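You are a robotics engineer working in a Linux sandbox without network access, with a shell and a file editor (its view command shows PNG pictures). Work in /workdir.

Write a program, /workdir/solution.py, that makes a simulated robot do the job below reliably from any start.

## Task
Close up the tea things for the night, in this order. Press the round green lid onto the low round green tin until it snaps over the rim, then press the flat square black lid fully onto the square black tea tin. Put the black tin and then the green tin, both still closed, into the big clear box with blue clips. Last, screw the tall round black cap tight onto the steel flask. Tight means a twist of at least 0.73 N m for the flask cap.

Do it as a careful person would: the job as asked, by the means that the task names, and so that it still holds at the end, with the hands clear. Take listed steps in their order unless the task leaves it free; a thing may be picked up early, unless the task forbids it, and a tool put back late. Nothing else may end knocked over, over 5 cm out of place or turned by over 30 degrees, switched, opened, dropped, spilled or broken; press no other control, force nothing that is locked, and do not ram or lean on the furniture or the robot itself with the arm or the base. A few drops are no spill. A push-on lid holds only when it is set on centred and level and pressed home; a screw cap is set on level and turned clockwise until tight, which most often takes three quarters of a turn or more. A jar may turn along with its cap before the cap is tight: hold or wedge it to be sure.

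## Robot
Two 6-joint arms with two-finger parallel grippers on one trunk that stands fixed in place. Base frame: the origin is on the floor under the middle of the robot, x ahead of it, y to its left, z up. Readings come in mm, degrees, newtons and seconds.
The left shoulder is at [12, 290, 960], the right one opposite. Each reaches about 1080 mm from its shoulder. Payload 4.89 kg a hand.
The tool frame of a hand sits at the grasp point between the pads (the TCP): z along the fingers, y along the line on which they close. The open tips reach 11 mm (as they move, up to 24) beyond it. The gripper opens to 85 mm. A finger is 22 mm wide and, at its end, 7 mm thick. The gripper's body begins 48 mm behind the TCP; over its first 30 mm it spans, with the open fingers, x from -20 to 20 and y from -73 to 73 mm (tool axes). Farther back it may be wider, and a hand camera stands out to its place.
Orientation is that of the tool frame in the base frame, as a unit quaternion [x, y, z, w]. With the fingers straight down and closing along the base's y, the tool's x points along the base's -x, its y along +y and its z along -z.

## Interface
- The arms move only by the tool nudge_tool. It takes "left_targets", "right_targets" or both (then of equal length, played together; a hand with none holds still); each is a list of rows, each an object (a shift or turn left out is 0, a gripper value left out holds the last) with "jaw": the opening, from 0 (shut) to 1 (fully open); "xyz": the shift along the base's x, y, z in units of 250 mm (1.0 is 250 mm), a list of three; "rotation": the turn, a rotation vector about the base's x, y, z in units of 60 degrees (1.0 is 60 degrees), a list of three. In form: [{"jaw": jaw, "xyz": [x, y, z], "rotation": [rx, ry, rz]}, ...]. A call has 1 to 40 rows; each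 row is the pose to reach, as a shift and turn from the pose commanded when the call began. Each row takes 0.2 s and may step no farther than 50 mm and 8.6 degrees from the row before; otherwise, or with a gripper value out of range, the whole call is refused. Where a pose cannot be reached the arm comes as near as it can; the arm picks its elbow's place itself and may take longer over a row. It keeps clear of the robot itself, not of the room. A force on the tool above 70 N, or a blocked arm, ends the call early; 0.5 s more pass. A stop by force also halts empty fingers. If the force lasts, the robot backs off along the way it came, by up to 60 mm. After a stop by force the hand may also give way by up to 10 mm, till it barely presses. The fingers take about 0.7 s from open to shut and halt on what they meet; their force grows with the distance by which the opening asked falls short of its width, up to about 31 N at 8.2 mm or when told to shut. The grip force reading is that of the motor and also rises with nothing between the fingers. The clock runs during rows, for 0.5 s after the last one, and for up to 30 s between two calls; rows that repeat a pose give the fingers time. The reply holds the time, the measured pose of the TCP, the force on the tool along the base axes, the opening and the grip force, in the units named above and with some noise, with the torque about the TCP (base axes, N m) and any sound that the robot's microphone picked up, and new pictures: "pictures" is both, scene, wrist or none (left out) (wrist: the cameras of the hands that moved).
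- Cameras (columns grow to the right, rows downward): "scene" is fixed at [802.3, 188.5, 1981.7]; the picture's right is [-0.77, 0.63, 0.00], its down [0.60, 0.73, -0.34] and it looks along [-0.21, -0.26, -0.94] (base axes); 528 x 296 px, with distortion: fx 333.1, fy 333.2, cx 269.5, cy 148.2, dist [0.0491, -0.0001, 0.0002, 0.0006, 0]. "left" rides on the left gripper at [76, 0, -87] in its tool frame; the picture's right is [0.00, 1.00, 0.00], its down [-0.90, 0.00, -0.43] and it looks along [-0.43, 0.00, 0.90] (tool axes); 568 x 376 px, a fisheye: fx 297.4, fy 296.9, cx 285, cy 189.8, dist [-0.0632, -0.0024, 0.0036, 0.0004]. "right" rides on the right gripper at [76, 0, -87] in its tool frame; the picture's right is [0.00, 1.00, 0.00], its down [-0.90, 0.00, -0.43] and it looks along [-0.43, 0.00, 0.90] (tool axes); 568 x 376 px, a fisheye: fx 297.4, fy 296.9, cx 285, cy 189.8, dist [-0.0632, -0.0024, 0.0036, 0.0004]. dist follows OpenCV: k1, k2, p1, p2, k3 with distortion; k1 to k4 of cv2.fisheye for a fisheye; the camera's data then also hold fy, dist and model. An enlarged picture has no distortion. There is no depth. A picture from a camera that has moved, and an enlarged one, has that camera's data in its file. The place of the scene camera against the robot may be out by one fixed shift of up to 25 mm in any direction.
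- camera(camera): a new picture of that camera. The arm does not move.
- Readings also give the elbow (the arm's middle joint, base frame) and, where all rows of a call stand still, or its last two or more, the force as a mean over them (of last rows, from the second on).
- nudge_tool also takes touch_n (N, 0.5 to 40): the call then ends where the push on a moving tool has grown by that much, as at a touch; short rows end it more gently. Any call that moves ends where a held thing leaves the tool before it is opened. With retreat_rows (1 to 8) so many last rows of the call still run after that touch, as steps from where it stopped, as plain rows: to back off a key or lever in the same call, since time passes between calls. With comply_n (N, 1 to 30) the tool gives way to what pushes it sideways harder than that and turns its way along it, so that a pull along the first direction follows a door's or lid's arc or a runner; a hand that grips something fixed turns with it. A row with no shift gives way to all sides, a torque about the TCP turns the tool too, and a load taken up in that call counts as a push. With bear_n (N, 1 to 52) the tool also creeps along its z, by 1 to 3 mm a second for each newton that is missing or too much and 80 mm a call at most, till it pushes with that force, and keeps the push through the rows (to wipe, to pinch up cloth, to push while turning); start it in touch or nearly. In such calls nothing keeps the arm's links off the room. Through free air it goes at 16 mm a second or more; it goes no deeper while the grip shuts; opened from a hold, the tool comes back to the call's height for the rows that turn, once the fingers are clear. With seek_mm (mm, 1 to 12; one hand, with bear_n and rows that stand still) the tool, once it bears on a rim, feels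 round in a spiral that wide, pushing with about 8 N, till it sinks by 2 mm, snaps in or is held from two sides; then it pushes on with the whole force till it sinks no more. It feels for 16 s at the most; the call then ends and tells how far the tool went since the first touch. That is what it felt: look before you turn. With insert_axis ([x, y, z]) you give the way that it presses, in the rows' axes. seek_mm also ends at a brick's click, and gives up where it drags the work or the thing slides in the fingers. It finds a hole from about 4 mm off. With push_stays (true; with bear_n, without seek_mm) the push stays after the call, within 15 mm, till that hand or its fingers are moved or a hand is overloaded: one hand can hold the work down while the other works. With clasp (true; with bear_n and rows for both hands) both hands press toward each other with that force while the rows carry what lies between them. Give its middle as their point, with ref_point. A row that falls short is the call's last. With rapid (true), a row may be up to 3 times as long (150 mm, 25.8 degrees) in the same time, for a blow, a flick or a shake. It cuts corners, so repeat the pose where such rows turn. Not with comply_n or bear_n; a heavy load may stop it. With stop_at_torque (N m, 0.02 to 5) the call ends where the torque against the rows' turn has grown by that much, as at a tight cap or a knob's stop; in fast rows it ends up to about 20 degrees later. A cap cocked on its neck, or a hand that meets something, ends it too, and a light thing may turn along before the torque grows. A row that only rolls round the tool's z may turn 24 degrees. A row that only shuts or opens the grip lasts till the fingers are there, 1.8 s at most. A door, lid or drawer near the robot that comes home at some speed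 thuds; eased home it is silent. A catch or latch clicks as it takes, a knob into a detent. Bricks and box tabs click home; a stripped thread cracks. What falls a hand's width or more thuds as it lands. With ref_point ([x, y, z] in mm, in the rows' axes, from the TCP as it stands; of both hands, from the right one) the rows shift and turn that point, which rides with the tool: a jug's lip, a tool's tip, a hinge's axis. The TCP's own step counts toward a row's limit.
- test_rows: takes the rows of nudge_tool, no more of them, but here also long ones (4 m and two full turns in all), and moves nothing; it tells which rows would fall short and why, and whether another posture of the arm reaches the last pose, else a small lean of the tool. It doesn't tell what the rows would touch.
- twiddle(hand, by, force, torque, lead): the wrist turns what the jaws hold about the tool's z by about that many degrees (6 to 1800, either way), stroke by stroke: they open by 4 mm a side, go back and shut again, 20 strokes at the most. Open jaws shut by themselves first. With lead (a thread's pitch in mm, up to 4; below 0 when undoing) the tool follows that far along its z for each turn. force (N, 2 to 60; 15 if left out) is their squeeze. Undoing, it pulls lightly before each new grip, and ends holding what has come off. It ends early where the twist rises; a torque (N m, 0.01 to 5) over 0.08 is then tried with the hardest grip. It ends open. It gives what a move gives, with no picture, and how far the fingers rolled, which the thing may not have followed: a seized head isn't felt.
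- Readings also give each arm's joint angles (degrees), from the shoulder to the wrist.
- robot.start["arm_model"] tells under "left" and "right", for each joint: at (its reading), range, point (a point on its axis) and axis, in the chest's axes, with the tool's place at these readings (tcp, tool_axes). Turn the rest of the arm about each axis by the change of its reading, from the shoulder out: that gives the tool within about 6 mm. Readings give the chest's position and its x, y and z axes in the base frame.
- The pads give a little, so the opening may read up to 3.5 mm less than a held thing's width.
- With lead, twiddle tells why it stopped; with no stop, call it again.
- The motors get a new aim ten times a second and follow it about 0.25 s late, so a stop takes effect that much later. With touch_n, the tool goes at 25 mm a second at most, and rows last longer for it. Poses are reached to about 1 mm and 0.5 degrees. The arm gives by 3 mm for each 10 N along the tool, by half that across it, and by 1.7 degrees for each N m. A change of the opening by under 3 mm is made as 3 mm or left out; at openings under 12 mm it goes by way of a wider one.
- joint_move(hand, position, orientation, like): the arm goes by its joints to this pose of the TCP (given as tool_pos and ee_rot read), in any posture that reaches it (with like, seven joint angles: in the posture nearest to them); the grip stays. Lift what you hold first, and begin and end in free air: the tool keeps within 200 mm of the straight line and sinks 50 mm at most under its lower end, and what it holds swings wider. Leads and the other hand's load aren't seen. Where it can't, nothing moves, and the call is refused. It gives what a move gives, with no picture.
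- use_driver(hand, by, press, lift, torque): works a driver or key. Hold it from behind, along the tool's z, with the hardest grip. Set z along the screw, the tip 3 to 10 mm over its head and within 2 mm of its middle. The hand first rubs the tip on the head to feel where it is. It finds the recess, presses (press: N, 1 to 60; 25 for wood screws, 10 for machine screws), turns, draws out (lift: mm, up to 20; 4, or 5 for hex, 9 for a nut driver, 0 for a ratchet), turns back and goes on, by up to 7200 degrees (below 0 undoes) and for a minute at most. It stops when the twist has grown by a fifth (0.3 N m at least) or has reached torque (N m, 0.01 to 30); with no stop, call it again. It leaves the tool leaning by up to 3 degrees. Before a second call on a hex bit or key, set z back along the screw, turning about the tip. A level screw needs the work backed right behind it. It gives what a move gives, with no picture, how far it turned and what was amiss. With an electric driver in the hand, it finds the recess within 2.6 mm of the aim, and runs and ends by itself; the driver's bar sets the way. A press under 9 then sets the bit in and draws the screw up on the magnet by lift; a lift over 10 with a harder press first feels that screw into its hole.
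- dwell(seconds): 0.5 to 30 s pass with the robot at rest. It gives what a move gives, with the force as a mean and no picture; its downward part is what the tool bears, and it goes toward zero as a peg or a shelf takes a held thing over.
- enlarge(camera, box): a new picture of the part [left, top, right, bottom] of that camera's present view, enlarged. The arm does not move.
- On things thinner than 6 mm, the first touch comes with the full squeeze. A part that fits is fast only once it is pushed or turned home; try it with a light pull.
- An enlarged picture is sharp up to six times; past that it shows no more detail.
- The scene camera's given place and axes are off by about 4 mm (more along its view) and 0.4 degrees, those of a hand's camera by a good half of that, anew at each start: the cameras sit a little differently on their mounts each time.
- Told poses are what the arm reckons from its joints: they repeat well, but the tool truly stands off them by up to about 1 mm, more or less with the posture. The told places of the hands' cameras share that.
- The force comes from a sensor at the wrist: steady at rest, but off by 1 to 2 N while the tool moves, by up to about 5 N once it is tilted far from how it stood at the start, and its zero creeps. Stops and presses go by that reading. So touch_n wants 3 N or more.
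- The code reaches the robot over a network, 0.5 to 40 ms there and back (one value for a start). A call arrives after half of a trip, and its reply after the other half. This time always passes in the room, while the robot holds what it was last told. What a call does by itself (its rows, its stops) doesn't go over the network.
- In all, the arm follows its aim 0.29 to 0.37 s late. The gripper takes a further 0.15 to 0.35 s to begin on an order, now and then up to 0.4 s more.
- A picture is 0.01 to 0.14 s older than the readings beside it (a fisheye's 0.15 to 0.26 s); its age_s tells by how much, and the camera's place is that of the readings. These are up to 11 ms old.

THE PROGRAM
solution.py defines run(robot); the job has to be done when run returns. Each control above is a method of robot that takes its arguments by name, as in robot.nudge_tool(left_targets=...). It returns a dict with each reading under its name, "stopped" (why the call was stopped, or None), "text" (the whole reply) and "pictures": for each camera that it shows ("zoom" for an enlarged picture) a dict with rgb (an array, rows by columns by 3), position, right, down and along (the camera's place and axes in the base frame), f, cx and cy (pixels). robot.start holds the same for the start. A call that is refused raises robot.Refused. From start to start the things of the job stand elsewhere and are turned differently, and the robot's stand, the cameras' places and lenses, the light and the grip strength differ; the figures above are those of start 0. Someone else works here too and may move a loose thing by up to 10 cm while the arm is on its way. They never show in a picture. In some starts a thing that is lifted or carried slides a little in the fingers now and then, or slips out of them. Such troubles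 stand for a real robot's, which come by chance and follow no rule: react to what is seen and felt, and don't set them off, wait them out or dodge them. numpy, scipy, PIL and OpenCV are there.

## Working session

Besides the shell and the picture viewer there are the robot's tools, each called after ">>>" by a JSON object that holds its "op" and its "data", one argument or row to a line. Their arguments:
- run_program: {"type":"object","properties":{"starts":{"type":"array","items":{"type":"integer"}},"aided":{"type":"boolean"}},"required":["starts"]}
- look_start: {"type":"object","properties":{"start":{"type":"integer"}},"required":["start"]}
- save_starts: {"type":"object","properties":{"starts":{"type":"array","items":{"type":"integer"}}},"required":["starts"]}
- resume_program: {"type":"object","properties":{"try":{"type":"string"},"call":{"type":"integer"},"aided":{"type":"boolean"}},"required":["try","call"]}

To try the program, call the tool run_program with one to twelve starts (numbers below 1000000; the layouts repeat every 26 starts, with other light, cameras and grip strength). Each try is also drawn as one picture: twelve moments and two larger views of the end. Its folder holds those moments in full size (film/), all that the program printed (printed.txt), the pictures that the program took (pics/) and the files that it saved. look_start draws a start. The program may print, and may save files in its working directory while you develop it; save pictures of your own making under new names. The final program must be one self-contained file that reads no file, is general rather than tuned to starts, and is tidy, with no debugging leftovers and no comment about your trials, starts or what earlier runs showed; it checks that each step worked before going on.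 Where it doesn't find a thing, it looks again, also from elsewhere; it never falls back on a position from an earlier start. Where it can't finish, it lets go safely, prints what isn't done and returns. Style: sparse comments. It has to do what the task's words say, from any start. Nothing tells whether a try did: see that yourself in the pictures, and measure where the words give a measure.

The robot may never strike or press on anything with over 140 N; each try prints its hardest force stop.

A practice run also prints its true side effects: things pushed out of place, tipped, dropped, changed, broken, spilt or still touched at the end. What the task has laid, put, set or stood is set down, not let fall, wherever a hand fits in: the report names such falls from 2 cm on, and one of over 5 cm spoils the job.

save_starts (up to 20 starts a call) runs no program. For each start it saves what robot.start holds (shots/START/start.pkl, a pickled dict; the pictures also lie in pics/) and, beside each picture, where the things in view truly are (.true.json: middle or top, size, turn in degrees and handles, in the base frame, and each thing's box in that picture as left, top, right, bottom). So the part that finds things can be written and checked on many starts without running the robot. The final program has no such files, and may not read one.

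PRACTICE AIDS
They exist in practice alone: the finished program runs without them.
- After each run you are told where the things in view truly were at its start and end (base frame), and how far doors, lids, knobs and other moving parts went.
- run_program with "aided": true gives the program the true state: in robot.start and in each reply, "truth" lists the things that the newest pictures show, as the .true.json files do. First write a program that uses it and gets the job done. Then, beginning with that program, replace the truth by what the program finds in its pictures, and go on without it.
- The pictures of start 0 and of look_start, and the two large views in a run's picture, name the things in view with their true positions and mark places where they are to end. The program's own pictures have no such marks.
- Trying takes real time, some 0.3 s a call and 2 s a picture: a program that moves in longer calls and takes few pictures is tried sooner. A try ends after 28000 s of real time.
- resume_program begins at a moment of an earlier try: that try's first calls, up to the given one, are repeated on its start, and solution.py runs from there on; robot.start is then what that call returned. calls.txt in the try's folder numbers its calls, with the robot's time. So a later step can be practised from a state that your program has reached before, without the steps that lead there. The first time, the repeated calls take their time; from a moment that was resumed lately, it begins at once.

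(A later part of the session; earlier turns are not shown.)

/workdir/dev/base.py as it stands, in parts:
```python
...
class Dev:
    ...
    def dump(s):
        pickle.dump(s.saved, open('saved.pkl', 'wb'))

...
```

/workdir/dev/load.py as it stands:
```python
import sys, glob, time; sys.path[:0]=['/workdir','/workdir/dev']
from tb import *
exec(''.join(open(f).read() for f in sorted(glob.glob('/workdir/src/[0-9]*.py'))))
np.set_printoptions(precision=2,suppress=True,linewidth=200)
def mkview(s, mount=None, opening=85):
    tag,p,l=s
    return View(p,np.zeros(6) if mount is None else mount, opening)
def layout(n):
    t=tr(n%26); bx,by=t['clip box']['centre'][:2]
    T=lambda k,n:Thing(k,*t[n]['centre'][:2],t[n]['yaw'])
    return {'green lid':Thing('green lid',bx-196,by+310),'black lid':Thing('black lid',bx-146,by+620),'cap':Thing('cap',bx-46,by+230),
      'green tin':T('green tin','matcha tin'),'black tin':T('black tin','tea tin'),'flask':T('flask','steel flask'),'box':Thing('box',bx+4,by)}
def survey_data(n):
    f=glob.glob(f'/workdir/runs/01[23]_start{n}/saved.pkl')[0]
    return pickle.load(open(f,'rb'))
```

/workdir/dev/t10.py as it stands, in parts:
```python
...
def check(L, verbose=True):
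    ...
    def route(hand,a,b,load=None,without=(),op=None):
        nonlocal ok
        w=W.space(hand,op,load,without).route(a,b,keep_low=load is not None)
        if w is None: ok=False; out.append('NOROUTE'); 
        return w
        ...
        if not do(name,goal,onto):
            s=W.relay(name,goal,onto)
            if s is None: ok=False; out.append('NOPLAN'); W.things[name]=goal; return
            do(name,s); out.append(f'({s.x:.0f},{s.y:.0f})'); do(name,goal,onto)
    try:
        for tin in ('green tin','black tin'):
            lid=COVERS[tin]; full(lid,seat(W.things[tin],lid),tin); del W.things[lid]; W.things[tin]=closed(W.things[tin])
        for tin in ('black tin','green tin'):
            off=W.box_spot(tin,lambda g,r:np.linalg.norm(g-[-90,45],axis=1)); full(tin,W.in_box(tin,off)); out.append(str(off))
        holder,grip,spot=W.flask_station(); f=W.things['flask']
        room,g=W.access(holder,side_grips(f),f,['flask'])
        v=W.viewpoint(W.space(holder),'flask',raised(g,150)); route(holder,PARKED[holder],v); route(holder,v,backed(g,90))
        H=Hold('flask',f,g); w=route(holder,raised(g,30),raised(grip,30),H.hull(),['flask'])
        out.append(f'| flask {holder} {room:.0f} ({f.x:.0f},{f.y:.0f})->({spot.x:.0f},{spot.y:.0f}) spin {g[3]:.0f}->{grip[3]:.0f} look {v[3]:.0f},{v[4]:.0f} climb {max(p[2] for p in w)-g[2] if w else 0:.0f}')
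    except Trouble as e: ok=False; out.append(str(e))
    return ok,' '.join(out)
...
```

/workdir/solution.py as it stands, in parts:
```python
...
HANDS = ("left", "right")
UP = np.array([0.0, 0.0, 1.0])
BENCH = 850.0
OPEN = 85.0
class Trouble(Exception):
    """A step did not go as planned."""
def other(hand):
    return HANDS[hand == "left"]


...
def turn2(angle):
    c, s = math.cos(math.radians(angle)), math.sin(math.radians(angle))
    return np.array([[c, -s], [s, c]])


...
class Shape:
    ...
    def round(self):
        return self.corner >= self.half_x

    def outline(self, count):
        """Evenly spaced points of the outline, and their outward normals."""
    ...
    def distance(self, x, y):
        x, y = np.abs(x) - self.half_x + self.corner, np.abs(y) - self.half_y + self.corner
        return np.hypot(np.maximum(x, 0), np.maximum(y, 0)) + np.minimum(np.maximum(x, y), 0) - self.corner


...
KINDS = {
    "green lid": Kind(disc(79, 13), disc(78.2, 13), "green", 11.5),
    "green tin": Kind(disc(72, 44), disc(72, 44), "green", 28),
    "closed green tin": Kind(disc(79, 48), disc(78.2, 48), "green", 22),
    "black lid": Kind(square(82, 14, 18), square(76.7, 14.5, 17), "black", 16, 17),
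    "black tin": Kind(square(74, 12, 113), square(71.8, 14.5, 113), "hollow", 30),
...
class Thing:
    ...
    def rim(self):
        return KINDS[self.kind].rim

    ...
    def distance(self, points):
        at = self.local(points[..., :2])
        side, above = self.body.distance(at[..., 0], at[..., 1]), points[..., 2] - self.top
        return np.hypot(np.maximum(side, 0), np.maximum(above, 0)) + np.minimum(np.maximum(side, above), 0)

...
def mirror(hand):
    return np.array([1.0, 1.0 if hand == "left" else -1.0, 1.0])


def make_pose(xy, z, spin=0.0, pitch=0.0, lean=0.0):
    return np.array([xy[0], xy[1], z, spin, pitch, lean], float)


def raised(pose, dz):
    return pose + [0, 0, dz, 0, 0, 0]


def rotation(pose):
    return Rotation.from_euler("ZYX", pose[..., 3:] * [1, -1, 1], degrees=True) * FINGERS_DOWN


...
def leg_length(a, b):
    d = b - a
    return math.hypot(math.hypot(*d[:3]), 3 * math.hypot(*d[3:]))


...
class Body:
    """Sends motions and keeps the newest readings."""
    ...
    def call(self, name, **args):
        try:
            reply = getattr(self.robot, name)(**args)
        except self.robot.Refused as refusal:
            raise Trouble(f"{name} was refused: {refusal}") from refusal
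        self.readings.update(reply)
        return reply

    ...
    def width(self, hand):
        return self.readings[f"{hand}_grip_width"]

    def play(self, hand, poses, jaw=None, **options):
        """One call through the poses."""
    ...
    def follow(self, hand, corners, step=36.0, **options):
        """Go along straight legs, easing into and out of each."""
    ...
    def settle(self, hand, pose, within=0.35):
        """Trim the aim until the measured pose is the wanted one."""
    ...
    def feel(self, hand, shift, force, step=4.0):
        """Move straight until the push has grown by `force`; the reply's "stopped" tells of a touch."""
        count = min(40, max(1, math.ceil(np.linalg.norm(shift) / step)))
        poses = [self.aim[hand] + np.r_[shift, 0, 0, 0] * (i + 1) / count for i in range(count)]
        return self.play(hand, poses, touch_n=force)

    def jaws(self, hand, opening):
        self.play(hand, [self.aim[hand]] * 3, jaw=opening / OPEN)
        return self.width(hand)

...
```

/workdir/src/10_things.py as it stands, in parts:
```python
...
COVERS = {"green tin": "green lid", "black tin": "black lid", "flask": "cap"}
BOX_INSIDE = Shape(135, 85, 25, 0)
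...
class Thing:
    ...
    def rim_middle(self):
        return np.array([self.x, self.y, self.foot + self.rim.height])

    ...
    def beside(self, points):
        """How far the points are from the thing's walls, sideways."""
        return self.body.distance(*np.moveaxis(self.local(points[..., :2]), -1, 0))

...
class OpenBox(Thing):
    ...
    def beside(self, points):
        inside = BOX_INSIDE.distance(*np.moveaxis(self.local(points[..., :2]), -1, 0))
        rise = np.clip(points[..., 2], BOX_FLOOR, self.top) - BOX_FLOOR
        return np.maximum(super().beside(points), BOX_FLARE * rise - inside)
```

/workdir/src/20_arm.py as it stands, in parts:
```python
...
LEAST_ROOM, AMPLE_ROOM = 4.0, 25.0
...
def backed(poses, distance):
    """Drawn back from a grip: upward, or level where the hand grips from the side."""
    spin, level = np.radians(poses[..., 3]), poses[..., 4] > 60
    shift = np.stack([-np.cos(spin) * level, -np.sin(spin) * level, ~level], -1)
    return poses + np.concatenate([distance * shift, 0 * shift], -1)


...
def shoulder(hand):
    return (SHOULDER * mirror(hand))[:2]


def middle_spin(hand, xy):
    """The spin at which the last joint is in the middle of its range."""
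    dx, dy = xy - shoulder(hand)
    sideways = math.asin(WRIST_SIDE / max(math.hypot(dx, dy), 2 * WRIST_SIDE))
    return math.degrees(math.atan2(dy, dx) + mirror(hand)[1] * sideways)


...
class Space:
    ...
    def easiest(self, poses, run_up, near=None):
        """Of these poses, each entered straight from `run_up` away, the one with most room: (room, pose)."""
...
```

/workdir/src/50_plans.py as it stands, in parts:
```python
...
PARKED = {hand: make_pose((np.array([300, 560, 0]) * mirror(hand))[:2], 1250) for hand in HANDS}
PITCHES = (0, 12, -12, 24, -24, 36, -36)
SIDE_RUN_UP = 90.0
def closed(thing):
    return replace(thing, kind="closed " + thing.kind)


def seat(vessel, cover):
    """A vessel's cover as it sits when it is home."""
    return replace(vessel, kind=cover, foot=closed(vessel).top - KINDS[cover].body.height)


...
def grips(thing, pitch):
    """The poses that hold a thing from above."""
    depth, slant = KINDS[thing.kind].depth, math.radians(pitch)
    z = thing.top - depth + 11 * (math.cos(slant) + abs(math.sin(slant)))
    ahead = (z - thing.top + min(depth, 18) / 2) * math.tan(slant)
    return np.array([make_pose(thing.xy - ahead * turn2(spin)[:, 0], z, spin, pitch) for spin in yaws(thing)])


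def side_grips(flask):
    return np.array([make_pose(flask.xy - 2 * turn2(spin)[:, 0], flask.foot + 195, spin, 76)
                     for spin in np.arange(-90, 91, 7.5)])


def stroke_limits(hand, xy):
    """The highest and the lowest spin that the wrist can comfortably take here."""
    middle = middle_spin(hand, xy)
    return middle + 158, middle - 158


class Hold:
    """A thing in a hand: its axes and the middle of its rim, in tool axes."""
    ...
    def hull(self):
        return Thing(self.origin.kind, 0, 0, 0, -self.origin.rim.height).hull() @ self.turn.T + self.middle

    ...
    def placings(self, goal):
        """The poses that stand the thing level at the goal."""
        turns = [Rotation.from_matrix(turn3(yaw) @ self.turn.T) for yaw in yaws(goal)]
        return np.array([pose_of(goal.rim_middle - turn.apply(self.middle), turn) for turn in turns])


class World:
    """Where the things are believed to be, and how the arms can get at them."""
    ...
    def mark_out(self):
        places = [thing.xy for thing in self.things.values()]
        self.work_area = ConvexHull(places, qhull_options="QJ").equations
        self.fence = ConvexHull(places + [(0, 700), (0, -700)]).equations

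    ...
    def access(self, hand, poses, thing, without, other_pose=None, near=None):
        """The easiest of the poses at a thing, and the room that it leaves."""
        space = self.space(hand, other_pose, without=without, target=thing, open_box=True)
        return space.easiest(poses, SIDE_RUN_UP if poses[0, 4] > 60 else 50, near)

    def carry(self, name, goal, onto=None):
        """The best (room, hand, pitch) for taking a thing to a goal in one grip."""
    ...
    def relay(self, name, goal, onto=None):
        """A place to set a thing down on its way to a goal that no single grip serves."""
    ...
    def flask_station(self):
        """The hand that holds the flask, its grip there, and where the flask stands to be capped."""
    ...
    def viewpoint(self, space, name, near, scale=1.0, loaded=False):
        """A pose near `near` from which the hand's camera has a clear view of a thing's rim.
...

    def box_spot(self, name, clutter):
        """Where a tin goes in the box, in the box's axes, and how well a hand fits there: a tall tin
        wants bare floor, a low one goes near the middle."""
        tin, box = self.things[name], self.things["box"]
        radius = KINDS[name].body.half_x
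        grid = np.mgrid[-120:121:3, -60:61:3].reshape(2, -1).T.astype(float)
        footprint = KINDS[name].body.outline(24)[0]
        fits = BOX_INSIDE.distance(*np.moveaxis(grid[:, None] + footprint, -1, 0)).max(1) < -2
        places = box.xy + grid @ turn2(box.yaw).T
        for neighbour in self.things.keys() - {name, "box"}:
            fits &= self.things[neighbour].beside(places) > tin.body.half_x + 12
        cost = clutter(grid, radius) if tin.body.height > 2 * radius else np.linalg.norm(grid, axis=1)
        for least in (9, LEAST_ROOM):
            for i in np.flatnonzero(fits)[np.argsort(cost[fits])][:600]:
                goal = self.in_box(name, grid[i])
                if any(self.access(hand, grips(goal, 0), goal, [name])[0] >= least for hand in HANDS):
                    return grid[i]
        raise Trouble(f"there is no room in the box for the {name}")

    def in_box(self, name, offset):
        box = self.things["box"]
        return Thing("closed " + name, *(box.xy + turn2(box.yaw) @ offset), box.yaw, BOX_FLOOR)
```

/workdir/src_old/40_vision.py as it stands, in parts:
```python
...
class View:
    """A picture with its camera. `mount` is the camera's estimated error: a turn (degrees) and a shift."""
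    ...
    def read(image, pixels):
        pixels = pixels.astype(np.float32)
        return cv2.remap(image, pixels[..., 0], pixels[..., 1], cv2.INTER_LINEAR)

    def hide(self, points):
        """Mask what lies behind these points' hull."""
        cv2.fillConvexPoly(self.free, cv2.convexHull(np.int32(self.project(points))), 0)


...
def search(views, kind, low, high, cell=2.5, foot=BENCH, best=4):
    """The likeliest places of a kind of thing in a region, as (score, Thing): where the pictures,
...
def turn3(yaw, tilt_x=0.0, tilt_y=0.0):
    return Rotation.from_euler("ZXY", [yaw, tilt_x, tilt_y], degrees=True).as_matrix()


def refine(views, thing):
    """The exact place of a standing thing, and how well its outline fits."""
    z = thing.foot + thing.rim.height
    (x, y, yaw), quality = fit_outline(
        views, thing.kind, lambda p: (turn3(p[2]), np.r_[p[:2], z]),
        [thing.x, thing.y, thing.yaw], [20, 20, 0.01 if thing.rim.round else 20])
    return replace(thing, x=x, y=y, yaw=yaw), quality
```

View /workdir/pics/a.png

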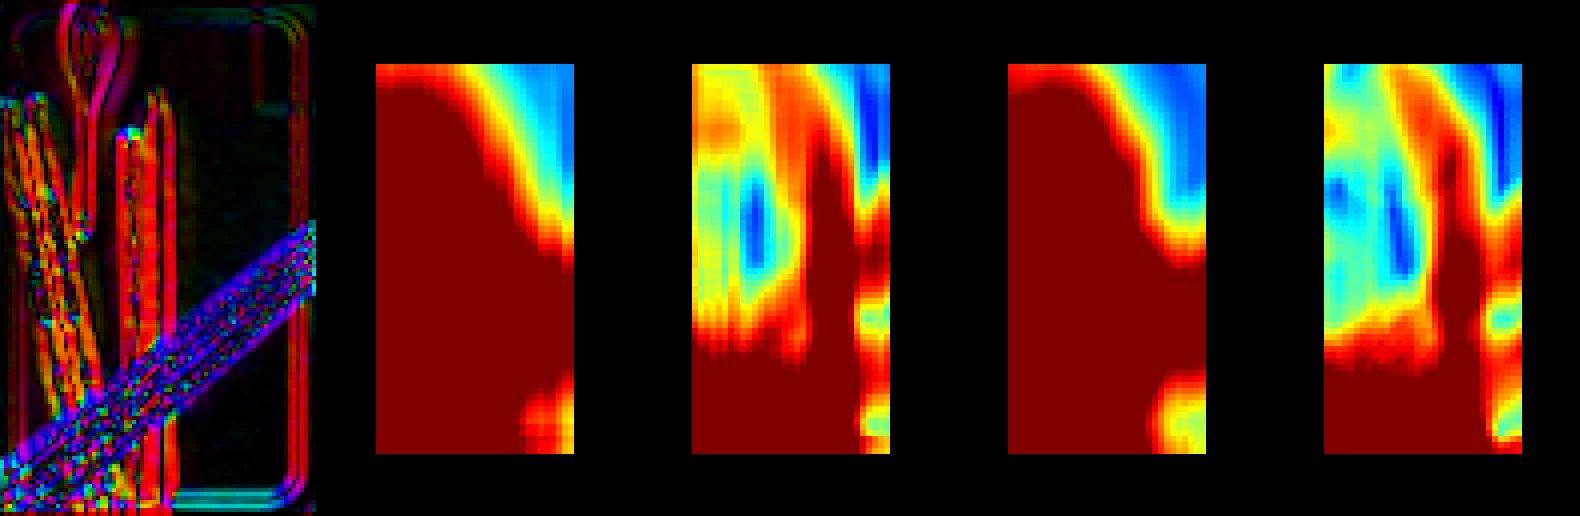

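```bash
cd /workdir; python - <<'E'
def sub(p, a, b):
    s = open(p).read()
    assert s.count(a) == 1, (p, a, s.count(a))
    open(p, 'w').write(s.replace(a, b))
p='src/40_vision.py'
s=open(p).read()
s=s[:s.index('    def under(self')]+'''    def cost(self, place, tin):
        """How bad a place is. A tall tin wants bare floor out of the way; a low one may also rest on
        one layer of things that bears it on all sides."""
        offsets = self.grid - place
        inside = tin.distance(offsets[..., 0], offsets[..., 1]) < 0
        edges, offsets = self.edges[inside], offsets[inside]
        cover = np.abs(edges).mean()
        if tin.height > 2 * tin.half_x:
            return cover - 0.001 * np.linalg.norm(place)
        weakest = min(np.abs(edges[offsets @ turn2(angle)[:, 0] > 0.45 * tin.half_x]).mean()
                      for angle in range(0, 360, 45))
        return min(cover, 0.15 + 2 * (cover - abs(edges.mean())) - weakest) + 0.0005 * np.linalg.norm(place)
'''
s=s.replace('np.abs(slope) ** 2 + 0.06 ** 2','np.abs(slope) ** 2 + 0.08 ** 2')
open(p,'w').write(s)
p='src/50_plans.py'
s=open(p).read()
a=s.index('    def box_spot('); b=s.index('    def in_box(')
s=s[:a]+'''    def box_spot(self, name, floor):
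        """Where a tin goes in the box, in the box's axes."""
        body, box = KINDS[name].body, self.things["box"]
        grid = np.mgrid[-120:121:4, -60:61:3].reshape(2, -1).T.astype(float)
        fits = BOX_INSIDE.distance(*np.moveaxis(grid[:, None] + body.outline(24)[0], -1, 0)).max(1) < -2
        for neighbour in self.things.keys() - {name, "box"}:
            fits &= self.things[neighbour].beside(box.xy + grid @ turn2(box.yaw).T) > body.half_x + 13
        places = sorted(grid[fits], key=lambda place: floor.cost(place, body))
        for least in (9, LEAST_ROOM):
            for place in places[:500]:
                goal = self.in_box(name, place)
                if any(self.access(hand, grips(goal, 0), goal, [name])[0] >= least for hand in HANDS):
                    return place
        raise Trouble(f"there is no room in the box for the {name}")

'''+s[b:]
open(p,'w').write(s)
sub(p,'''        return space.easiest(poses, SIDE_RUN_UP if poses[0, 4] > 60 else 50, near)
''','''        return space.easiest(poses, SIDE_RUN_UP if poses[0, 4] > 60 else self.run_up(thing) + 35, near)

    def run_up(self, thing):
        """How far a thing has to rise to be clear of what it stands in or on."""
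        return 15 + max([0] + [t.top - thing.foot for t in self.things.values() if t.beside(thing.xy) < 0 and t.kind != thing.kind])
''')
E
cat > src/60_sight.py <<'E'


# ---------------------------------------------------------------- looking

SEARCH_LOW, SEARCH_HIGH = (250, -480), (1120, 650)
OVERVIEWS = [[(430, 230, 1300, 0, 0), (680, 210, 1300, 0, 15), (790, 120, 1340, -165, -35)],
             [(560, 400, 1330, -40, 10), (560, 20, 1330, 0, 20), (720, 300, 1350, -150, -30)]]


class Rig:
    """The two arms and their cameras among the things."""

    def __init__(self, robot):
        self.body, self.world = Body(robot), World()
        self.things = self.world.things
        self.holds, self.mounts, self.floor = {}, {}, None

    def space(self, hand, **options):
        load = self.holds[hand].hull() if hand in self.holds else None
        return self.world.space(hand, self.body.pose(other(hand)), load, **options)

    def access(self, hand, poses, thing, without, near=None):
        room, pose = self.world.access(hand, poses, thing, without, self.body.pose(other(hand)), near)
        if room < LEAST_ROOM - 2:
            raise Trouble(f"the {hand} hand has no room at the {thing.kind}")
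        return pose

    def go(self, hand, pose):
        hold = self.holds.get(hand)
        way = self.space(hand).route(self.body.aim[hand], pose, keep_low=hold is not None)
        if way is None:
            raise Trouble(f"the {hand} arm has no clear way")
        self.body.follow(hand, way[1:], 42 if hold is None else 14 if hold.name == "flask" else 26)

    def park(self, hand):
        if leg_length(self.body.aim[hand], PARKED[hand]) > 20:
            self.go(hand, PARKED[hand])

    def look(self, hand, name=None):
        """A picture, with what is held and what may stand in front of the named thing masked out."""
        picture = self.body.call("camera", camera=hand)["pictures"][hand]
        view = View(picture, self.mounts.get(hand, np.zeros(6)), self.body.width(hand))
        if hand in self.holds:
            pose = self.body.pose(hand)
            self.check_hold(self.holds[hand], pose, view)
            view.hide(pose[:3] + rotation(pose).apply(self.holds[hand].hull()))
        if name is not None:
            level = self.things[name].rim_middle[2]
            for neighbour in self.things.keys() - {name, "box"}:
                if self.things[neighbour].top > level + 10:
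                    view.hide(self.things[neighbour].hull(above=level))
        return view

    @staticmethod
    def check_hold(hold, pose, view):
        """Measure how a held thing has slid and tipped between the pads."""
        axes = rotation(pose).as_matrix()

        def in_tool(p):
            return turn3(0, 0, p[2]) @ hold.turn, hold.middle + [p[0], 0, p[1]]

        def place(p):
            turn, middle = in_tool(p)
            return axes @ turn, pose[:3] + axes @ middle

        fits = [fit_outline([view], hold.origin.kind, place, start, [3, 5, 2.5], reaches)
                for start, reaches in (([0, 0, 0], (2.5, 1.5, 1.0)), ([0, 0, 0], (9, 5, 2.5, 1.0)),
                                       ([0, 8, 0], (5, 2.5, 1.0)))]
        params, quality = max(fits, key=lambda fit: fit[1] - 0.004 * np.abs(fit[0]).sum())
        if quality > 0.5:
            hold.turn, hold.middle = in_tool(params)

    def survey(self, names):
        """Look over the bench with both hands and find the named things."""
        views = []
        for overview in OVERVIEWS:
            for hand in reversed(HANDS):
                self.park(other(hand))
                side = mirror(hand)[1]
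                for x, y, z, spin, pitch in overview:
                    self.go(hand, make_pose((x, side * y), z, side * spin, pitch))
                    views.append(self.look(hand))
            found = self.identify(views, names)
            missing = [name for name in names if name not in found]
            if not missing:
                break
        for name in names:
            self.things.pop(name, None)
        self.things.update({name: thing for name, thing in found.items() if thing is not None})
        if missing:
            raise Trouble(f"the {missing[0]} is nowhere to be seen")

    def identify(self, views, names):
        """The things by name. A cover that sits on its vessel is None."""
        def candidates(kind):
            return search(views, kind, SEARCH_LOW, SEARCH_HIGH, cell=3.0)

        def apart(thing, others):
            return all(t.beside(thing.xy) > 20 for t in others if t is not None)

        known = [thing for name, thing in self.things.items() if name not in names]
        kinds = {name: "closed " + name if name in COVERS and COVERS[name] not in names else name for name in names}
        found = {}
        scored = [(score, name, thing) for name in names for score, thing in candidates(kinds[name])]
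        for score, name, thing in sorted(scored, key=lambda entry: -entry[0]):
            least = 0.2 if name in COVERS else 0.3
            if score > least and name not in found and apart(thing, [*known, *found.values()]):
                found[name] = thing
        for vessel, cover in COVERS.items():
            if cover in names and not (vessel in found and cover in found):
                others = known + [thing for name, thing in found.items() if name not in (vessel, cover)]
                for score, thing in candidates("closed " + vessel):
                    if score > 0.4 and apart(thing, others):
                        found[vessel], found[cover] = thing, None
                        break
        return found

    def recognise(self, view, name):
        """The thing as one picture shows it near its old place, or None."""
        thing, best, best_merit = self.things[name], None, 0.0
        neighbours = [t for n, t in self.things.items() if n != name and t.beside(thing.xy) > 10]
        for score, guess in search([view], thing.kind, thing.xy - 140, thing.xy + 140, 2.0, thing.foot, 3):
            if score > 0.25 and all(t.beside(guess.xy) > 10 for t in neighbours):
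                guess, quality = refine([view], guess)
                if quality > 0.6 and score * quality > best_merit:
                    best, best_merit = guess, score * quality
        return best

    def locate(self, hand, name, near=None):
        """Find a thing's exact place from close by; if it is gone, look from farther off."""
        if hand not in self.mounts:
            self.calibrate(hand)
        thing, wide = self.things[name], False
        if near is None:
            near = make_pose(thing.xy, thing.top + 80, middle_spin(hand, thing.xy))
        for _ in range(5):
            aside = near + [*(self.things[name].xy - thing.xy), 0, 0, 0, 0]
            self.go(hand, self.world.viewpoint(self.space(hand), name, aside, 2.0 if wide else 1.0, hand in self.holds))
            view = self.look(hand, name)
            seen = self.recognise(view, name)
            if seen is None and wide:
                break
            if seen is not None:
                shift, self.things[name] = np.linalg.norm(seen.xy - self.things[name].xy), seen
                if shift < 25 and not wide:
                    return view
            wide = seen is None
        raise Trouble(f"the {name} is not where it was seen")

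    def calibrate(self, hand):
        """Find how the camera sits on its mount, from views of one low thing from several sides."""
        low = [name for name in self.things if self.things[name].top < BENCH + 60 and self.things[name].foot == BENCH]
        name = min(low or ["flask"], key=lambda n: abs(np.linalg.norm(self.things[n].xy - shoulder(hand)) - 550))
        self.mounts[hand] = np.zeros(6)
        try:
            views = [self.locate(hand, name)]
            thing, first = self.things[name], self.body.aim[hand]
            for spin, scale, aside in ((95, 1.0, True), (0, 1.6, False), (-95, 1.0, False)):
                self.go(hand, self.world.viewpoint(self.space(hand), name, first + [0, 0, 0, spin, 0, 0], scale, aside))
                views.append(self.look(hand, name))
            height = thing.rim_middle[2]
            params, quality = fit_outline(
                views, thing.kind, lambda p: (turn3(p[2]), np.r_[p[:2], height]),
                [thing.x, thing.y, thing.yaw, *np.zeros(6)], [20, 20, 0.01 if thing.rim.round else 20, *[0.3] * 3, *[2.5] * 3],
                (8, 5, 2.5, 1.2, 0.8), own_mounts=True)
            if quality < 0.75:
                raise Trouble(f"the views of the {name} do not agree")
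        except Trouble:
            del self.mounts[hand]
            raise
        self.mounts[hand], self.things[name] = params[3:], thing.at(params, yaw=params[2])

    def study_box(self, hand):
        """Measure the box and see what lies in it."""
        box = self.things["box"]
        spin = box.yaw + (90 if hand == "right" else -90)
        views = [self.locate(hand, "box", make_pose(box.xy, box.top + 120, spin - turn)) for turn in (0, spin)]
        self.things["box"] = refine(views, self.things["box"])[0]
        self.floor = Floor(views, self.things["box"])
E
cat > src/70_job.py <<'E'


# ---------------------------------------------------------------- the job

TIGHT, TIGHT_ENOUGH = 1.0, 0.85
SHUT_TIP = 24.0


class Job(Rig):

    def __init__(self, robot):
        super().__init__(robot)
        self.loose = set(KINDS) - {kind for kind in KINDS if kind.startswith("closed")}
        self.flask_home, self.cap_tight = None, False

    # -- gripping and letting go

    def back_off(self, hand, distance):
        self.body.follow(hand, [backed(self.body.aim[hand], distance)], 18)

    def let_go(self, hand):
        self.holds.pop(hand, None)
        self.body.jaws(hand, OPEN)
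        self.body.aim[hand] = self.body.pose(hand)

    def grasp(self, hand, name, grip, run_up, force):
        """From `run_up` away, move in on a thing and grip it; tells whether it is between the pads."""
        body, thing, start = self.body, self.things[name], backed(grip, run_up)
        self.go(hand, start)
        body.settle(hand, start)
        body.feel(hand, (grip - start)[:3], force)
        short = np.linalg.norm(body.pose(hand)[:3] - grip[:3])
        if short < 2.5 and abs(body.jaws(hand, 0) - 2 * thing.body.half_y) < 3:
            return True
        self.let_go(hand)
        self.back_off(hand, run_up - short)
        return False

    def lift(self, hand, name, height):
        """Raise a gripped thing; tells whether it came along."""
        thing = self.things[name]
        self.holds[hand] = Hold(name, thing, self.body.pose(hand))
        try:
            self.body.follow(hand, [raised(self.body.aim[hand], height)], 10)
        except Trouble:
            self.let_go(hand)
            self.back_off(hand, SIDE_RUN_UP if name == "flask" else 25)
            return False
        del self.things[name]
        return True

    def grip_from_above(self, hand, name, pitch, near=None):
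        under = [n for n, t in self.things.items() if n != "box" and t.beside(self.things[name].xy) < 0]
        for _ in range(3):
            grip = self.access(hand, grips(self.things[name], pitch), self.things[name], under, near)
            self.locate(hand, name, raised(grip, 70))
            thing = self.things[name]
            grip = self.access(hand, grips(thing, pitch), thing, under, self.body.aim[hand])
            if self.grasp(hand, name, grip, KINDS[thing.kind].depth + 12, 4):
                return
        raise Trouble(f"the {name} can't be gripped")

    def take(self, hand, name, pitch, near=None):
        for _ in range(4):
            self.grip_from_above(hand, name, pitch, near)
            if self.lift(hand, name, self.world.run_up(self.things[name]) + 15):
                return
        raise Trouble(f"the {name} keeps slipping out of the fingers")

    def lower(self, hand, goal, force, onto=None, near=None):
        """Bring the held thing down on its goal; gives how far above the goal it stopped."""
        body, hold, run_up = self.body, self.holds[hand], self.world.run_up(goal)
        pose = self.access(hand, hold.placings(goal), goal, [onto], body.aim[hand] if near is None else near)
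        self.go(hand, raised(pose, run_up))
        self.look(hand)
        pose = self.access(hand, hold.placings(goal), goal, [onto], pose)
        self.go(hand, raised(pose, run_up))
        body.settle(hand, raised(pose, run_up))
        if not (body.feel(hand, (14 - run_up) * UP, 4, 5) or body.feel(hand, -24 * UP, force, 1.5)):
            return -np.inf
        return body.pose(hand)[2] - pose[2]

    def leave(self, hand, foot=None):
        """Let go of the held thing where it stands, and draw back clear of it."""
        hold = self.holds[hand]
        thing = hold.thing(self.body.pose(hand))
        self.things[hold.name] = thing = thing if foot is None else replace(thing, foot=foot)
        self.let_go(hand)
        rise = KINDS[thing.kind].depth + max(self.world.run_up(thing) - thing.body.height, 0) + 20
        self.back_off(hand, SIDE_RUN_UP if hold.name == "flask" else rise)

    def set_down(self, hand, spot):
        if not -8 < self.lower(hand, spot, 4) < 20:
            self.back_off(hand, 25)
            raise Trouble(f"the {spot.kind} does not come to stand on the bench")
        self.leave(hand, BENCH)

    def fetch(self, name, goal, onto=None):
        """Take a thing with the hand that can bring it to the goal, by way of a relay if need be."""
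        _, hand, pitch = self.world.carry(name, goal, onto)
        if hand is None:
            spot = self.world.relay(name, goal, onto)
            if spot is None:
                raise Trouble(f"the {name} can't be brought to its place")
            self.set_down(self.fetch(name, spot), spot)
            return self.fetch(name, goal, onto)
        self.park(other(hand))
        self.take(hand, name, pitch)
        return hand

    def set_on(self, hand, vessel, force, above, near=None):
        """Bring the held cover down onto its vessel until it is at most `above` its seat."""
        for _ in range(3):
            goal = seat(self.things[vessel], COVERS[vessel])
            pose = self.access(hand, self.holds[hand].placings(goal), goal, [vessel], near)
            self.locate(hand, vessel, raised(pose, 90))
            goal = seat(self.things[vessel], COVERS[vessel])
            if -6 < self.lower(hand, goal, force, vessel, near) < above:
                return
            self.back_off(hand, 35)
        raise Trouble(f"the {COVERS[vessel]} does not go onto the {vessel}")

    # -- the tins

    def close_tin(self, tin):
        lid, snaps = COVERS[tin], self.body.snaps
        if lid in self.things:
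            hand = self.fetch(lid, seat(self.things[tin], lid), tin)
            self.set_on(hand, tin, 11, 4, self.body.aim[hand])
            self.leave(hand)
            self.things[tin] = closed(self.things[tin])
            del self.things[lid]
        else:
            hand = self.world.carry(tin, self.things[tin])[1] or "left"
            self.park(other(hand))
        self.locate(hand, tin, raised(self.body.aim[hand], 40))
        proud = self.press(hand, tin)
        if abs(proud) > 2.5:
            thing = self.things[tin]
            self.things[tin] = replace(thing, kind=tin)
            self.things[lid] = replace(thing, kind=lid, foot=seat(self.things[tin], lid).foot + max(proud, 0))
            raise Trouble(f"the {lid} is not home")
        self.loose.discard(lid)

    def press(self, hand, tin):
        """Press the middle of a lid with the shut fingers; gives how proud the lid then stands."""
        body, thing = self.body, self.things[tin]
        for pitch in PITCHES:
            room, grip = self.world.access(hand, grips(thing, pitch), thing, [tin], near=body.aim[hand])
            if room >= LEAST_ROOM:
                break
        tip = rotation(grip).apply([-10 * np.sign(pitch), 0, SHUT_TIP])
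        pose = np.r_[np.r_[thing.xy, thing.top] - tip, grip[3:]]
        self.go(hand, raised(pose, 20))
        body.jaws(hand, 0)
        body.feel(hand, -26 * UP, 4, 2.5)
        if body.pose(hand)[2] - pose[2] < 6:
            body.feel(hand, -16 * UP, 25, 1.5)
        proud = body.pose(hand)[2] - pose[2]
        self.back_off(hand, 20)
        body.jaws(hand, OPEN)
        return proud

    def stow_tin(self, tin):
        if self.floor is None:
            hand = min(HANDS, key=lambda h: np.linalg.norm(self.things["box"].xy - shoulder(h)))
            self.park(other(hand))
            self.study_box(hand)
        place = self.world.box_spot(tin, self.floor)
        hand = self.fetch(tin, self.world.in_box(tin, place))
        box, goal = self.things["box"], self.world.in_box(tin, place)
        pose = self.access(hand, self.holds[hand].placings(goal), goal, [], self.body.aim[hand])
        self.locate(hand, "box", raised(pose, self.world.run_up(goal) + 20))
        if np.linalg.norm(self.things["box"].xy - box.xy) < 12:
            self.things["box"] = box
        goal = self.world.in_box(tin, place)
        above = self.lower(hand, goal, 4)
        if not -8 < above < 20:
            self.back_off(hand, self.world.run_up(goal) - max(above, -10))
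            self.floor = None
            raise Trouble(f"the {tin} does not come to stand in the box")
        self.leave(hand)
        self.loose.discard(tin)

    # -- the flask

    def hold_flask(self, hand):
        for _ in range(3):
            flask = self.things["flask"]
            grip = self.access(hand, side_grips(flask), flask, ["flask"])
            self.locate(hand, "flask", raised(grip, 150))
            flask = self.things["flask"]
            grip = self.access(hand, side_grips(flask), flask, ["flask"])
            self.go(hand, backed(grip, SIDE_RUN_UP))
            seen, quality = refine([self.look(hand)], flask, (4, 2, 1.2))
            across = turn2(grip[3])[:, 1] @ (seen.xy - flask.xy)
            if quality > 0.4 and abs(across) < 3 and self.grasp(hand, "flask", grip, SIDE_RUN_UP, 3):
                return
        raise Trouble("the flask can't be gripped")

    def move_flask(self, hand, grip):
        """Carry the gripped flask until the hand stands at this grip, and hold it there."""
        body = self.body
        if not self.lift(hand, "flask", 30):
            raise Trouble("the flask slipped out of the fingers")
        self.go(hand, np.r_[grip[:2], body.aim[hand][2], grip[3:]])
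        if not body.feel(hand, -45 * UP, 5, 2.5):
            raise Trouble("the flask does not come to stand on the bench")
        self.things["flask"] = replace(self.holds[hand].thing(body.pose(hand)), foot=BENCH)
        self.renew_grip(hand)

    def renew_grip(self, hand):
        """Let the flask settle upright, and grip it again at the usual height."""
        self.let_go(hand)
        self.body.follow(hand, [np.r_[self.body.aim[hand][:2], BENCH + 195, self.body.aim[hand][3:]]], 10)
        if abs(self.body.jaws(hand, 0) - 2 * self.things["flask"].body.half_y) > 3:
            raise Trouble("the flask is not between the pads")

    def cap_flask(self):
        if self.flask_home is None:
            self.flask_home = self.things["flask"]
        holder, grip, spot = self.world.flask_station()
        turner = other(holder)
        self.park(turner)
        self.hold_flask(holder)
        if self.things["flask"].kind == "flask" and np.linalg.norm(spot.xy - self.flask_home.xy) < 1:
            self.flask_home = self.things["flask"]
        if np.linalg.norm(spot.xy - self.things["flask"].xy) > 15:
            self.move_flask(holder, grip)
        if not self.cap_tight:
            wound = make_pose(spot.xy, 0, stroke_limits(turner, spot.xy)[0])
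            if "cap" in self.things:
                self.take(turner, "cap", 0, wound)
                self.set_on(turner, "flask", 4, 8, wound)
            else:
                self.grip_from_above(turner, "flask", 0, wound)
            self.tighten(turner)
            self.cap_tight = True
            self.back_off(turner, 45)
            self.park(turner)
            self.renew_grip(holder)
        home = replace(self.flask_home, kind="closed flask")
        if np.linalg.norm(home.xy - self.things["flask"].xy) > 15:
            self.move_flask(holder, self.access(holder, side_grips(home), home, ["flask"]))
        self.let_go(holder)
        self.back_off(holder, SIDE_RUN_UP)

    def tighten(self, hand):
        """Turn the gripped cap clockwise, stroke by stroke, until it is tight."""
        body = self.body
        axis = self.holds[hand].thing(body.pose(hand)).xy if hand in self.holds else body.pose(hand)[:2]
        high, low = stroke_limits(hand, axis)
        idle = body.readings[f"{hand}_moment"][2]
        self.things["flask"] = replace(self.things["flask"], kind="closed flask")
        self.loose.discard("cap")

        def turn(angles, **options):
            at = body.aim[hand]
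            poses = [np.r_[axis + turn2(-a) @ (at[:2] - axis), at[2], at[3] - a, at[4:]] for a in angles]
            return body.play(hand, poses, **options)[f"{hand}_moment"][2] - idle

        def regrip():
            self.let_go(hand)
            pose = make_pose(axis, grips(self.things["flask"], 0)[0, 2], high)
            body.follow(hand, [pose])
            body.settle(hand, pose)
            if abs(body.jaws(hand, 0) - 2 * KINDS["cap"].body.half_y) > 3:
                raise Trouble("the cap is not between the pads")

        for _ in range(16):
            if body.aim[hand][3] - low < 25:
                regrip()
            twist = turn(np.arange(5, min(body.aim[hand][3] - low, 100), 5), bear_n=5, stop_at_torque=0.25)
            if twist > 0.3:
                break
        else:
            raise Trouble("the cap does not get tight")
        most = twist
        for _ in range(40):
            if most >= TIGHT:
                break
            if body.aim[hand][3] - low < 3:
                regrip()
            most = max(most, turn([1.2, 2.5, 2.5, 2.5]))
        self.let_go(hand)
        if most < TIGHT_ENOUGH:
            raise Trouble(f"the cap is only as tight as {most:.2f} N m")

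    # -- the whole

    def make_safe(self):
        """Set down what is held, open the hands and bring them clear."""
        for hand in HANDS:
            hold = self.holds.get(hand)
            if hold is not None and self.body.width(hand) > 60:
                if hold.name == "flask":
                    self.body.feel(hand, -60 * UP, 5)
                    self.leave(hand, BENCH)
                else:
                    self.set_down(hand, replace(hold.origin, foot=BENCH))
            elif self.body.width(hand) < OPEN - 2:
                self.let_go(hand)
                self.back_off(hand, SIDE_RUN_UP if self.body.aim[hand][4] > 60 else 50)
        for hand in sorted(HANDS, key=lambda h: -self.body.aim[h][2]):
            self.park(hand)

    def perform(self, step):
        """Do a step; after trouble, take stock and try again."""
        for attempt in range(5):
            try:
                if attempt or self.world.fence is None:
                    self.make_safe()
                    self.survey(sorted(self.loose))
                    if self.world.fence is None:
                        self.world.mark_out()
                step()
                return True
            except Trouble as trouble:
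                print(f"Trouble: {trouble}.")
        return False


def run(robot):
    job = Job(robot)
    steps = [("closing the green tin", lambda: job.close_tin("green tin")),
             ("closing the black tin", lambda: job.close_tin("black tin")),
             ("putting the black tin into the box", lambda: job.stow_tin("black tin")),
             ("putting the green tin into the box", lambda: job.stow_tin("green tin")),
             ("screwing the cap onto the flask", job.cap_flask)]
    while steps and job.perform(steps[0][1]):
        del steps[0]
    try:
        job.make_safe()
    except Trouble as trouble:
        print(f"The hands may not be clear: {trouble}.")
    print("Not done: " + ", ".join(text for text, _ in steps) + "." if steps else "Done.")
E
cat > dev/trace.py <<'E'


# ---- development trace (not part of the final program)
import pickle as _pickle, time as _time
_LOG, _DEPTH = [], [0]
_NAMES = {'green tin': 'matcha tin', 'black tin': 'tea tin', 'flask': 'steel flask', 'green lid': 'matcha tin lid', 'black lid': 'lid', 'cap': 'flask cap', 'box': 'clip box'}
def _fmt(a):
    if isinstance(a, Thing): return f'{a.kind}({a.x:.1f},{a.y:.1f},y{a.yaw:.1f},f{a.foot:.1f})'
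    if isinstance(a, np.ndarray): return str(np.round(a, 1).tolist()) if a.size < 10 else '[..]'
    if isinstance(a, (float, np.floating)): return f'{a:.2f}'
    if isinstance(a, (tuple, list)): return '(' + ','.join(_fmt(x) for x in a) + ')' if len(a) < 9 else '[..]'
    if isinstance(a, dict): return '{' + ', '.join(_fmt(v) for v in a.values()) + '}'
    if isinstance(a, (View, Hold, Floor)): return type(a).__name__
    return str(a)
_STATE = {'t': 0.0, 'n': 0}
def _say(text): print(f"{_STATE['t']:6.1f} #{_STATE['n']:<4d}" + '  ' * _DEPTH[0] + text)
def _trace(cls, name, enter=True, result=True):
    raw = cls.__dict__[name]; f = raw.__func__ if isinstance(raw, staticmethod) else raw
    def g(*a, **k):
        args = ' '.join(_fmt(x) for x in a[0 if isinstance(raw, staticmethod) else 1:])
        if enter: _say(f'{name} {args}')
        _DEPTH[0] += enter
        try: r = f(*a, **k)
        finally: _DEPTH[0] -= enter
        if result and (r is not None or not enter): _say(f'{name} {"" if enter else args} -> {_fmt(r)}')
        return r
    setattr(cls, name, staticmethod(g) if isinstance(raw, staticmethod) else g)
for _n in list(Job.__dict__):
    if not _n.startswith('_') and _n not in ('perform', 'back_off', 'let_go'): _trace(Job, _n)
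for _n in ('survey', 'calibrate', 'study_box'): _trace(Rig, _n)
for _n in ('identify', 'recognise'): _trace(Rig, _n, enter=False)
for _n in ('box_spot', 'flask_station', 'relay'): _trace(World, _n, enter=False)
_fit = fit_outline
def fit_outline(views, kind, place, start, *a, **k):
    p, q = _fit(views, kind, place, start, *a, **k)
    _say(f'. fit {kind} {np.round(p, 2).tolist()} q{q:.2f}')
    return p, q
_call = Body.call
def _traced_call(self, name, **args):
    r = _call(self, name, **args)
    _STATE['n'] += 1; _STATE['t'] = r.get('t', _STATE['t'])
    hand = 'left' if 'left_targets' in args else 'right'
    if name == 'camera':
        h = args['camera']; p = r['pictures'][h]
        job = _STATE['job']
        _LOG.append(dict(n=_STATE['n'], hand=h, pic={**p, 'rgb': None}, png=cv2.imencode('.png', p['rgb'])[1], pose=self.pose(h), width=self.width(h), mount=job.mounts.get(h),
                         things={k: vars(v) for k, v in job.things.items()}, truth=r.get('truth'),
                         hold=None if h not in job.holds else dict(name=job.holds[h].name, origin=vars(job.holds[h].origin), turn=job.holds[h].turn, middle=job.holds[h].middle)))
        tr = [f"{k}{t['centre']}y{t['yaw']}t{t['tilt']}" for k, v in _NAMES.items() for t in r.get('truth') or [] if t['name'] == v and np.hypot(*(np.array(t['centre'][:2]) - self.pose(h)[:2])) < 130]
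        _say(f'. pic{len(_LOG) - 1} {h} at {_fmt(self.pose(h))} ' + ' '.join(tr))
    elif name == 'nudge_tool' and (r['stopped'] or r.get('heard') or any(k in args for k in ('touch_n', 'bear_n')) or 'jaw' in args[hand + '_targets'][0] or _STATE.get('all')):
        _say(f". {hand} {_fmt(self.pose(hand))} w{r[hand + '_grip_width']} g{r[hand + '_finger_force']} F{r[hand + '_ft_force']} Mz{r[hand + '_moment'][2]} {r.get('heard') or ''} {(r['stopped'] or '').split(';')[0][10:]}")
    return r
Body.call = _traced_call
_init = Job.__init__
def _traced_init(self, robot):
    _init(self, robot); _STATE['job'] = self
Job.__init__ = _traced_init
_tighten = Job.tighten
def _traced_tighten(self, *a):
    _STATE['all'] = True
    try: return _tighten(self, *a)
    finally: _STATE['all'] = False
Job.tighten = _traced_tighten
_run = run
def run(robot):
    import sys
    out = sys.stdout
    class Tee:
        def __init__(s): s.f = open('trace.txt', 'w'); s.line = ''
        def write(s, t):
            s.f.write(t); s.line += t
            if s.line.endswith('\n'):
                if ' #' not in s.line[:9]: out.write(f"[{_STATE['t']:.0f}s #{_STATE['n']}] " + s.line)
                s.line = ''
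        def flush(s): s.f.flush(); out.flush()
    sys.stdout = Tee()
    try: _run(robot)
    finally:
        print(f'cpu {_time.process_time():.0f}s pictures {len(_LOG)}')
        sys.stdout.flush(); sys.stdout = out
        _pickle.dump(_LOG, open('log.pkl', 'wb'))
E
cat > devbuild.sh <<'E'
#!/bin/bash
cd /workdir; cat src/[0-9]*.py dev/trace.py > solution.py; python -m py_compile solution.py
E
chmod +x devbuild.sh; ./devbuild.sh
sed -i 's/off=W.box_spot(tin,lambda g,r:np.linalg.norm(g-\[-90,45\],axis=1))/off=W.box_spot(tin,FLOOR)/' dev/t10.py
sed -i '1a S=pickle.load(open("/workdir/runs/005_start13/saved.pkl","rb")); FLOOR=Floor([mkview(s,np.array([-0.02,-0.09,0,-1.75,0.45,0])) for s in S[:2]],layout(13)["box"])' dev/t10.py
cd dev; python t10.py
```

```text
0  | green lid l0:25 | black lid l0:22 | black tin r24:10 [-88.  45.] | green tin r0:12 [  8. -24.] | flask left 21 (939,-90)->(660,-10) spin -23->-23 look 142,-36 climb 30 3s
1  | green lid l0:25 | black lid l0:25 | black tin l24:10 [-88.  45.] | green tin r0:12 [  8. -24.] | flask left 21 (837,8)->(630,80) spin -22->-22 look -142,-36 climb 30 2s
2  | green lid l0:25 | black lid l0:25 | black tin l24:10 [-88.  45.] | green tin r0:12 [  8. -24.] | flask left 21 (992,124)->(630,80) spin -8->-22 look 127,-36 climb 30 2s
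3  | green lid l0:25 | black lid l12:25 | black tin l24:10 [-88.  45.] | green tin r0:12 [  8. -24.] | flask left 21 (994,52)->(630,50) spin -15->-22 look 135,-36 climb 30 3s
4  | green lid l0:25 | black lid l0:25 | black tin l0:10 [-88.  45.] | green tin r0:12 [  8. -24.] | flask left 21 (916,-68)->(630,80) spin -23->-22 look 128,-36 climb 30 2s
5  | green lid l0:25 | black lid l0:25 | black tin r0:10 [-88.  45.] | green tin r0:12 [  8. -24.] | flask left 21 (982,-71)->(660,20) spin -23->-22 look 128,-48 climb 30 3s
6  | green lid l0:25 | black lid l12:25 | black tin l36:10 [-88.  45.] | green tin r0:12 [  8. -24.] | flask left 21 (898,214)->(660,50) spin -7->-23 look 112,-24 climb 30 3s
7  | green lid l0:25 | black lid l0:25 | black tin r12:10 [-88.  45.] | green tin r0:12 [  8. -24.] | flask left 21 (917,88)->(660,50) spin -15->-23 look 105,-36 climb 30 2s
8  | green lid l0:25 | black lid l24:25 | black tin l24:25 (810,-10) r0:10 [-88.  45.] | green tin r24:8 [  8. -24.] | flask left 21 (928,-121)->(660,-10) spin -22->-23 look 143,-36 climb 30 10s
9  | green lid l0:25 | black lid l0:25 | black tin l0:10 [-88.  45.] | green tin r0:12 [  8. -24.] | flask left 21 (885,27)->(630,80) spin -15->-22 look 105,-36 climb 30 3s
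10  | green lid l12:25 | black lid l0:25 | black tin l0:10 [-88.  45.] | green tin r0:12 [  8. -24.] | flask left 21 (935,11)->(630,80) spin -15->-22 look 120,-36 climb 30 2s
11  | green lid l0:25 | black lid l0:25 | black tin l24:10 [-88.  45.] | green tin r0:12 [  8. -24.] | flask left 21 (873,194)->(630,80) spin -8->-22 look 98,-36 climb 30 3s
12  | green lid l0:25 | black lid l0:25 | black tin l12:10 [-88.  45.] | green tin r-24:8 [  8. -24.] | flask left 21 (710,145)->(600,110) spin -15->-15 look -15,0 climb 30 3s
13  | green lid l0:25 | black lid l0:25 | black tin l0:25 (630,110) r0:10 [-88.  45.] | green tin r-24:8 [  8. -24.] | flask left 21 (743,185)->(600,110) spin -8->-15 look -8,0 climb 30 8s
14  | green lid l0:25 | black lid l0:25 | black tin l12:10 [-88.  45.] | green tin r0:12 [  8. -24.] | flask left 21 (643,230)->(570,140) spin -8->-15 look -8,0 climb 30 3s
15  | green lid r0:25 | black lid l0:25 | black tin l24:10 [-88.  45.] | green tin r0:12 [  8. -24.] | flask left 21 (979,9)->(660,50) spin -15->-23 look 135,-36 climb 30 3s
16  | green lid l0:25 | black lid l0:24 | black tin l36:10 [-88.  45.] | green tin r0:12 [  8. -24.] | flask left 21 (1005,234)->(660,50) spin -0->-23 look 135,-36 climb 30 2s
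17  | green lid l0:25 | black lid l0:25 | black tin l12:10 [-88.  45.] | green tin r0:12 [  8. -24.] | flask left 21 (817,-177)->(750,-100) spin -30->-30 look 105,-36 climb 30 2s
18 BAD | green lid l12:25 | black lid l0:12 | black tin NOROUTE l0:12 (660,-40) r0:10 [-88.  45.] | green tin r-12:5 [  8. -24.] | flask left 21 (755,59)->(660,50) spin -15->-23 look -15,12 climb 30 6s
19  | green lid l12:25 | black lid l0:25 | black tin r0:10 [-88.  45.] | green tin r0:12 [  8. -24.] | flask left 21 (983,-21)->(660,20) spin -15->-22 look 150,-36 climb 30 3s
```

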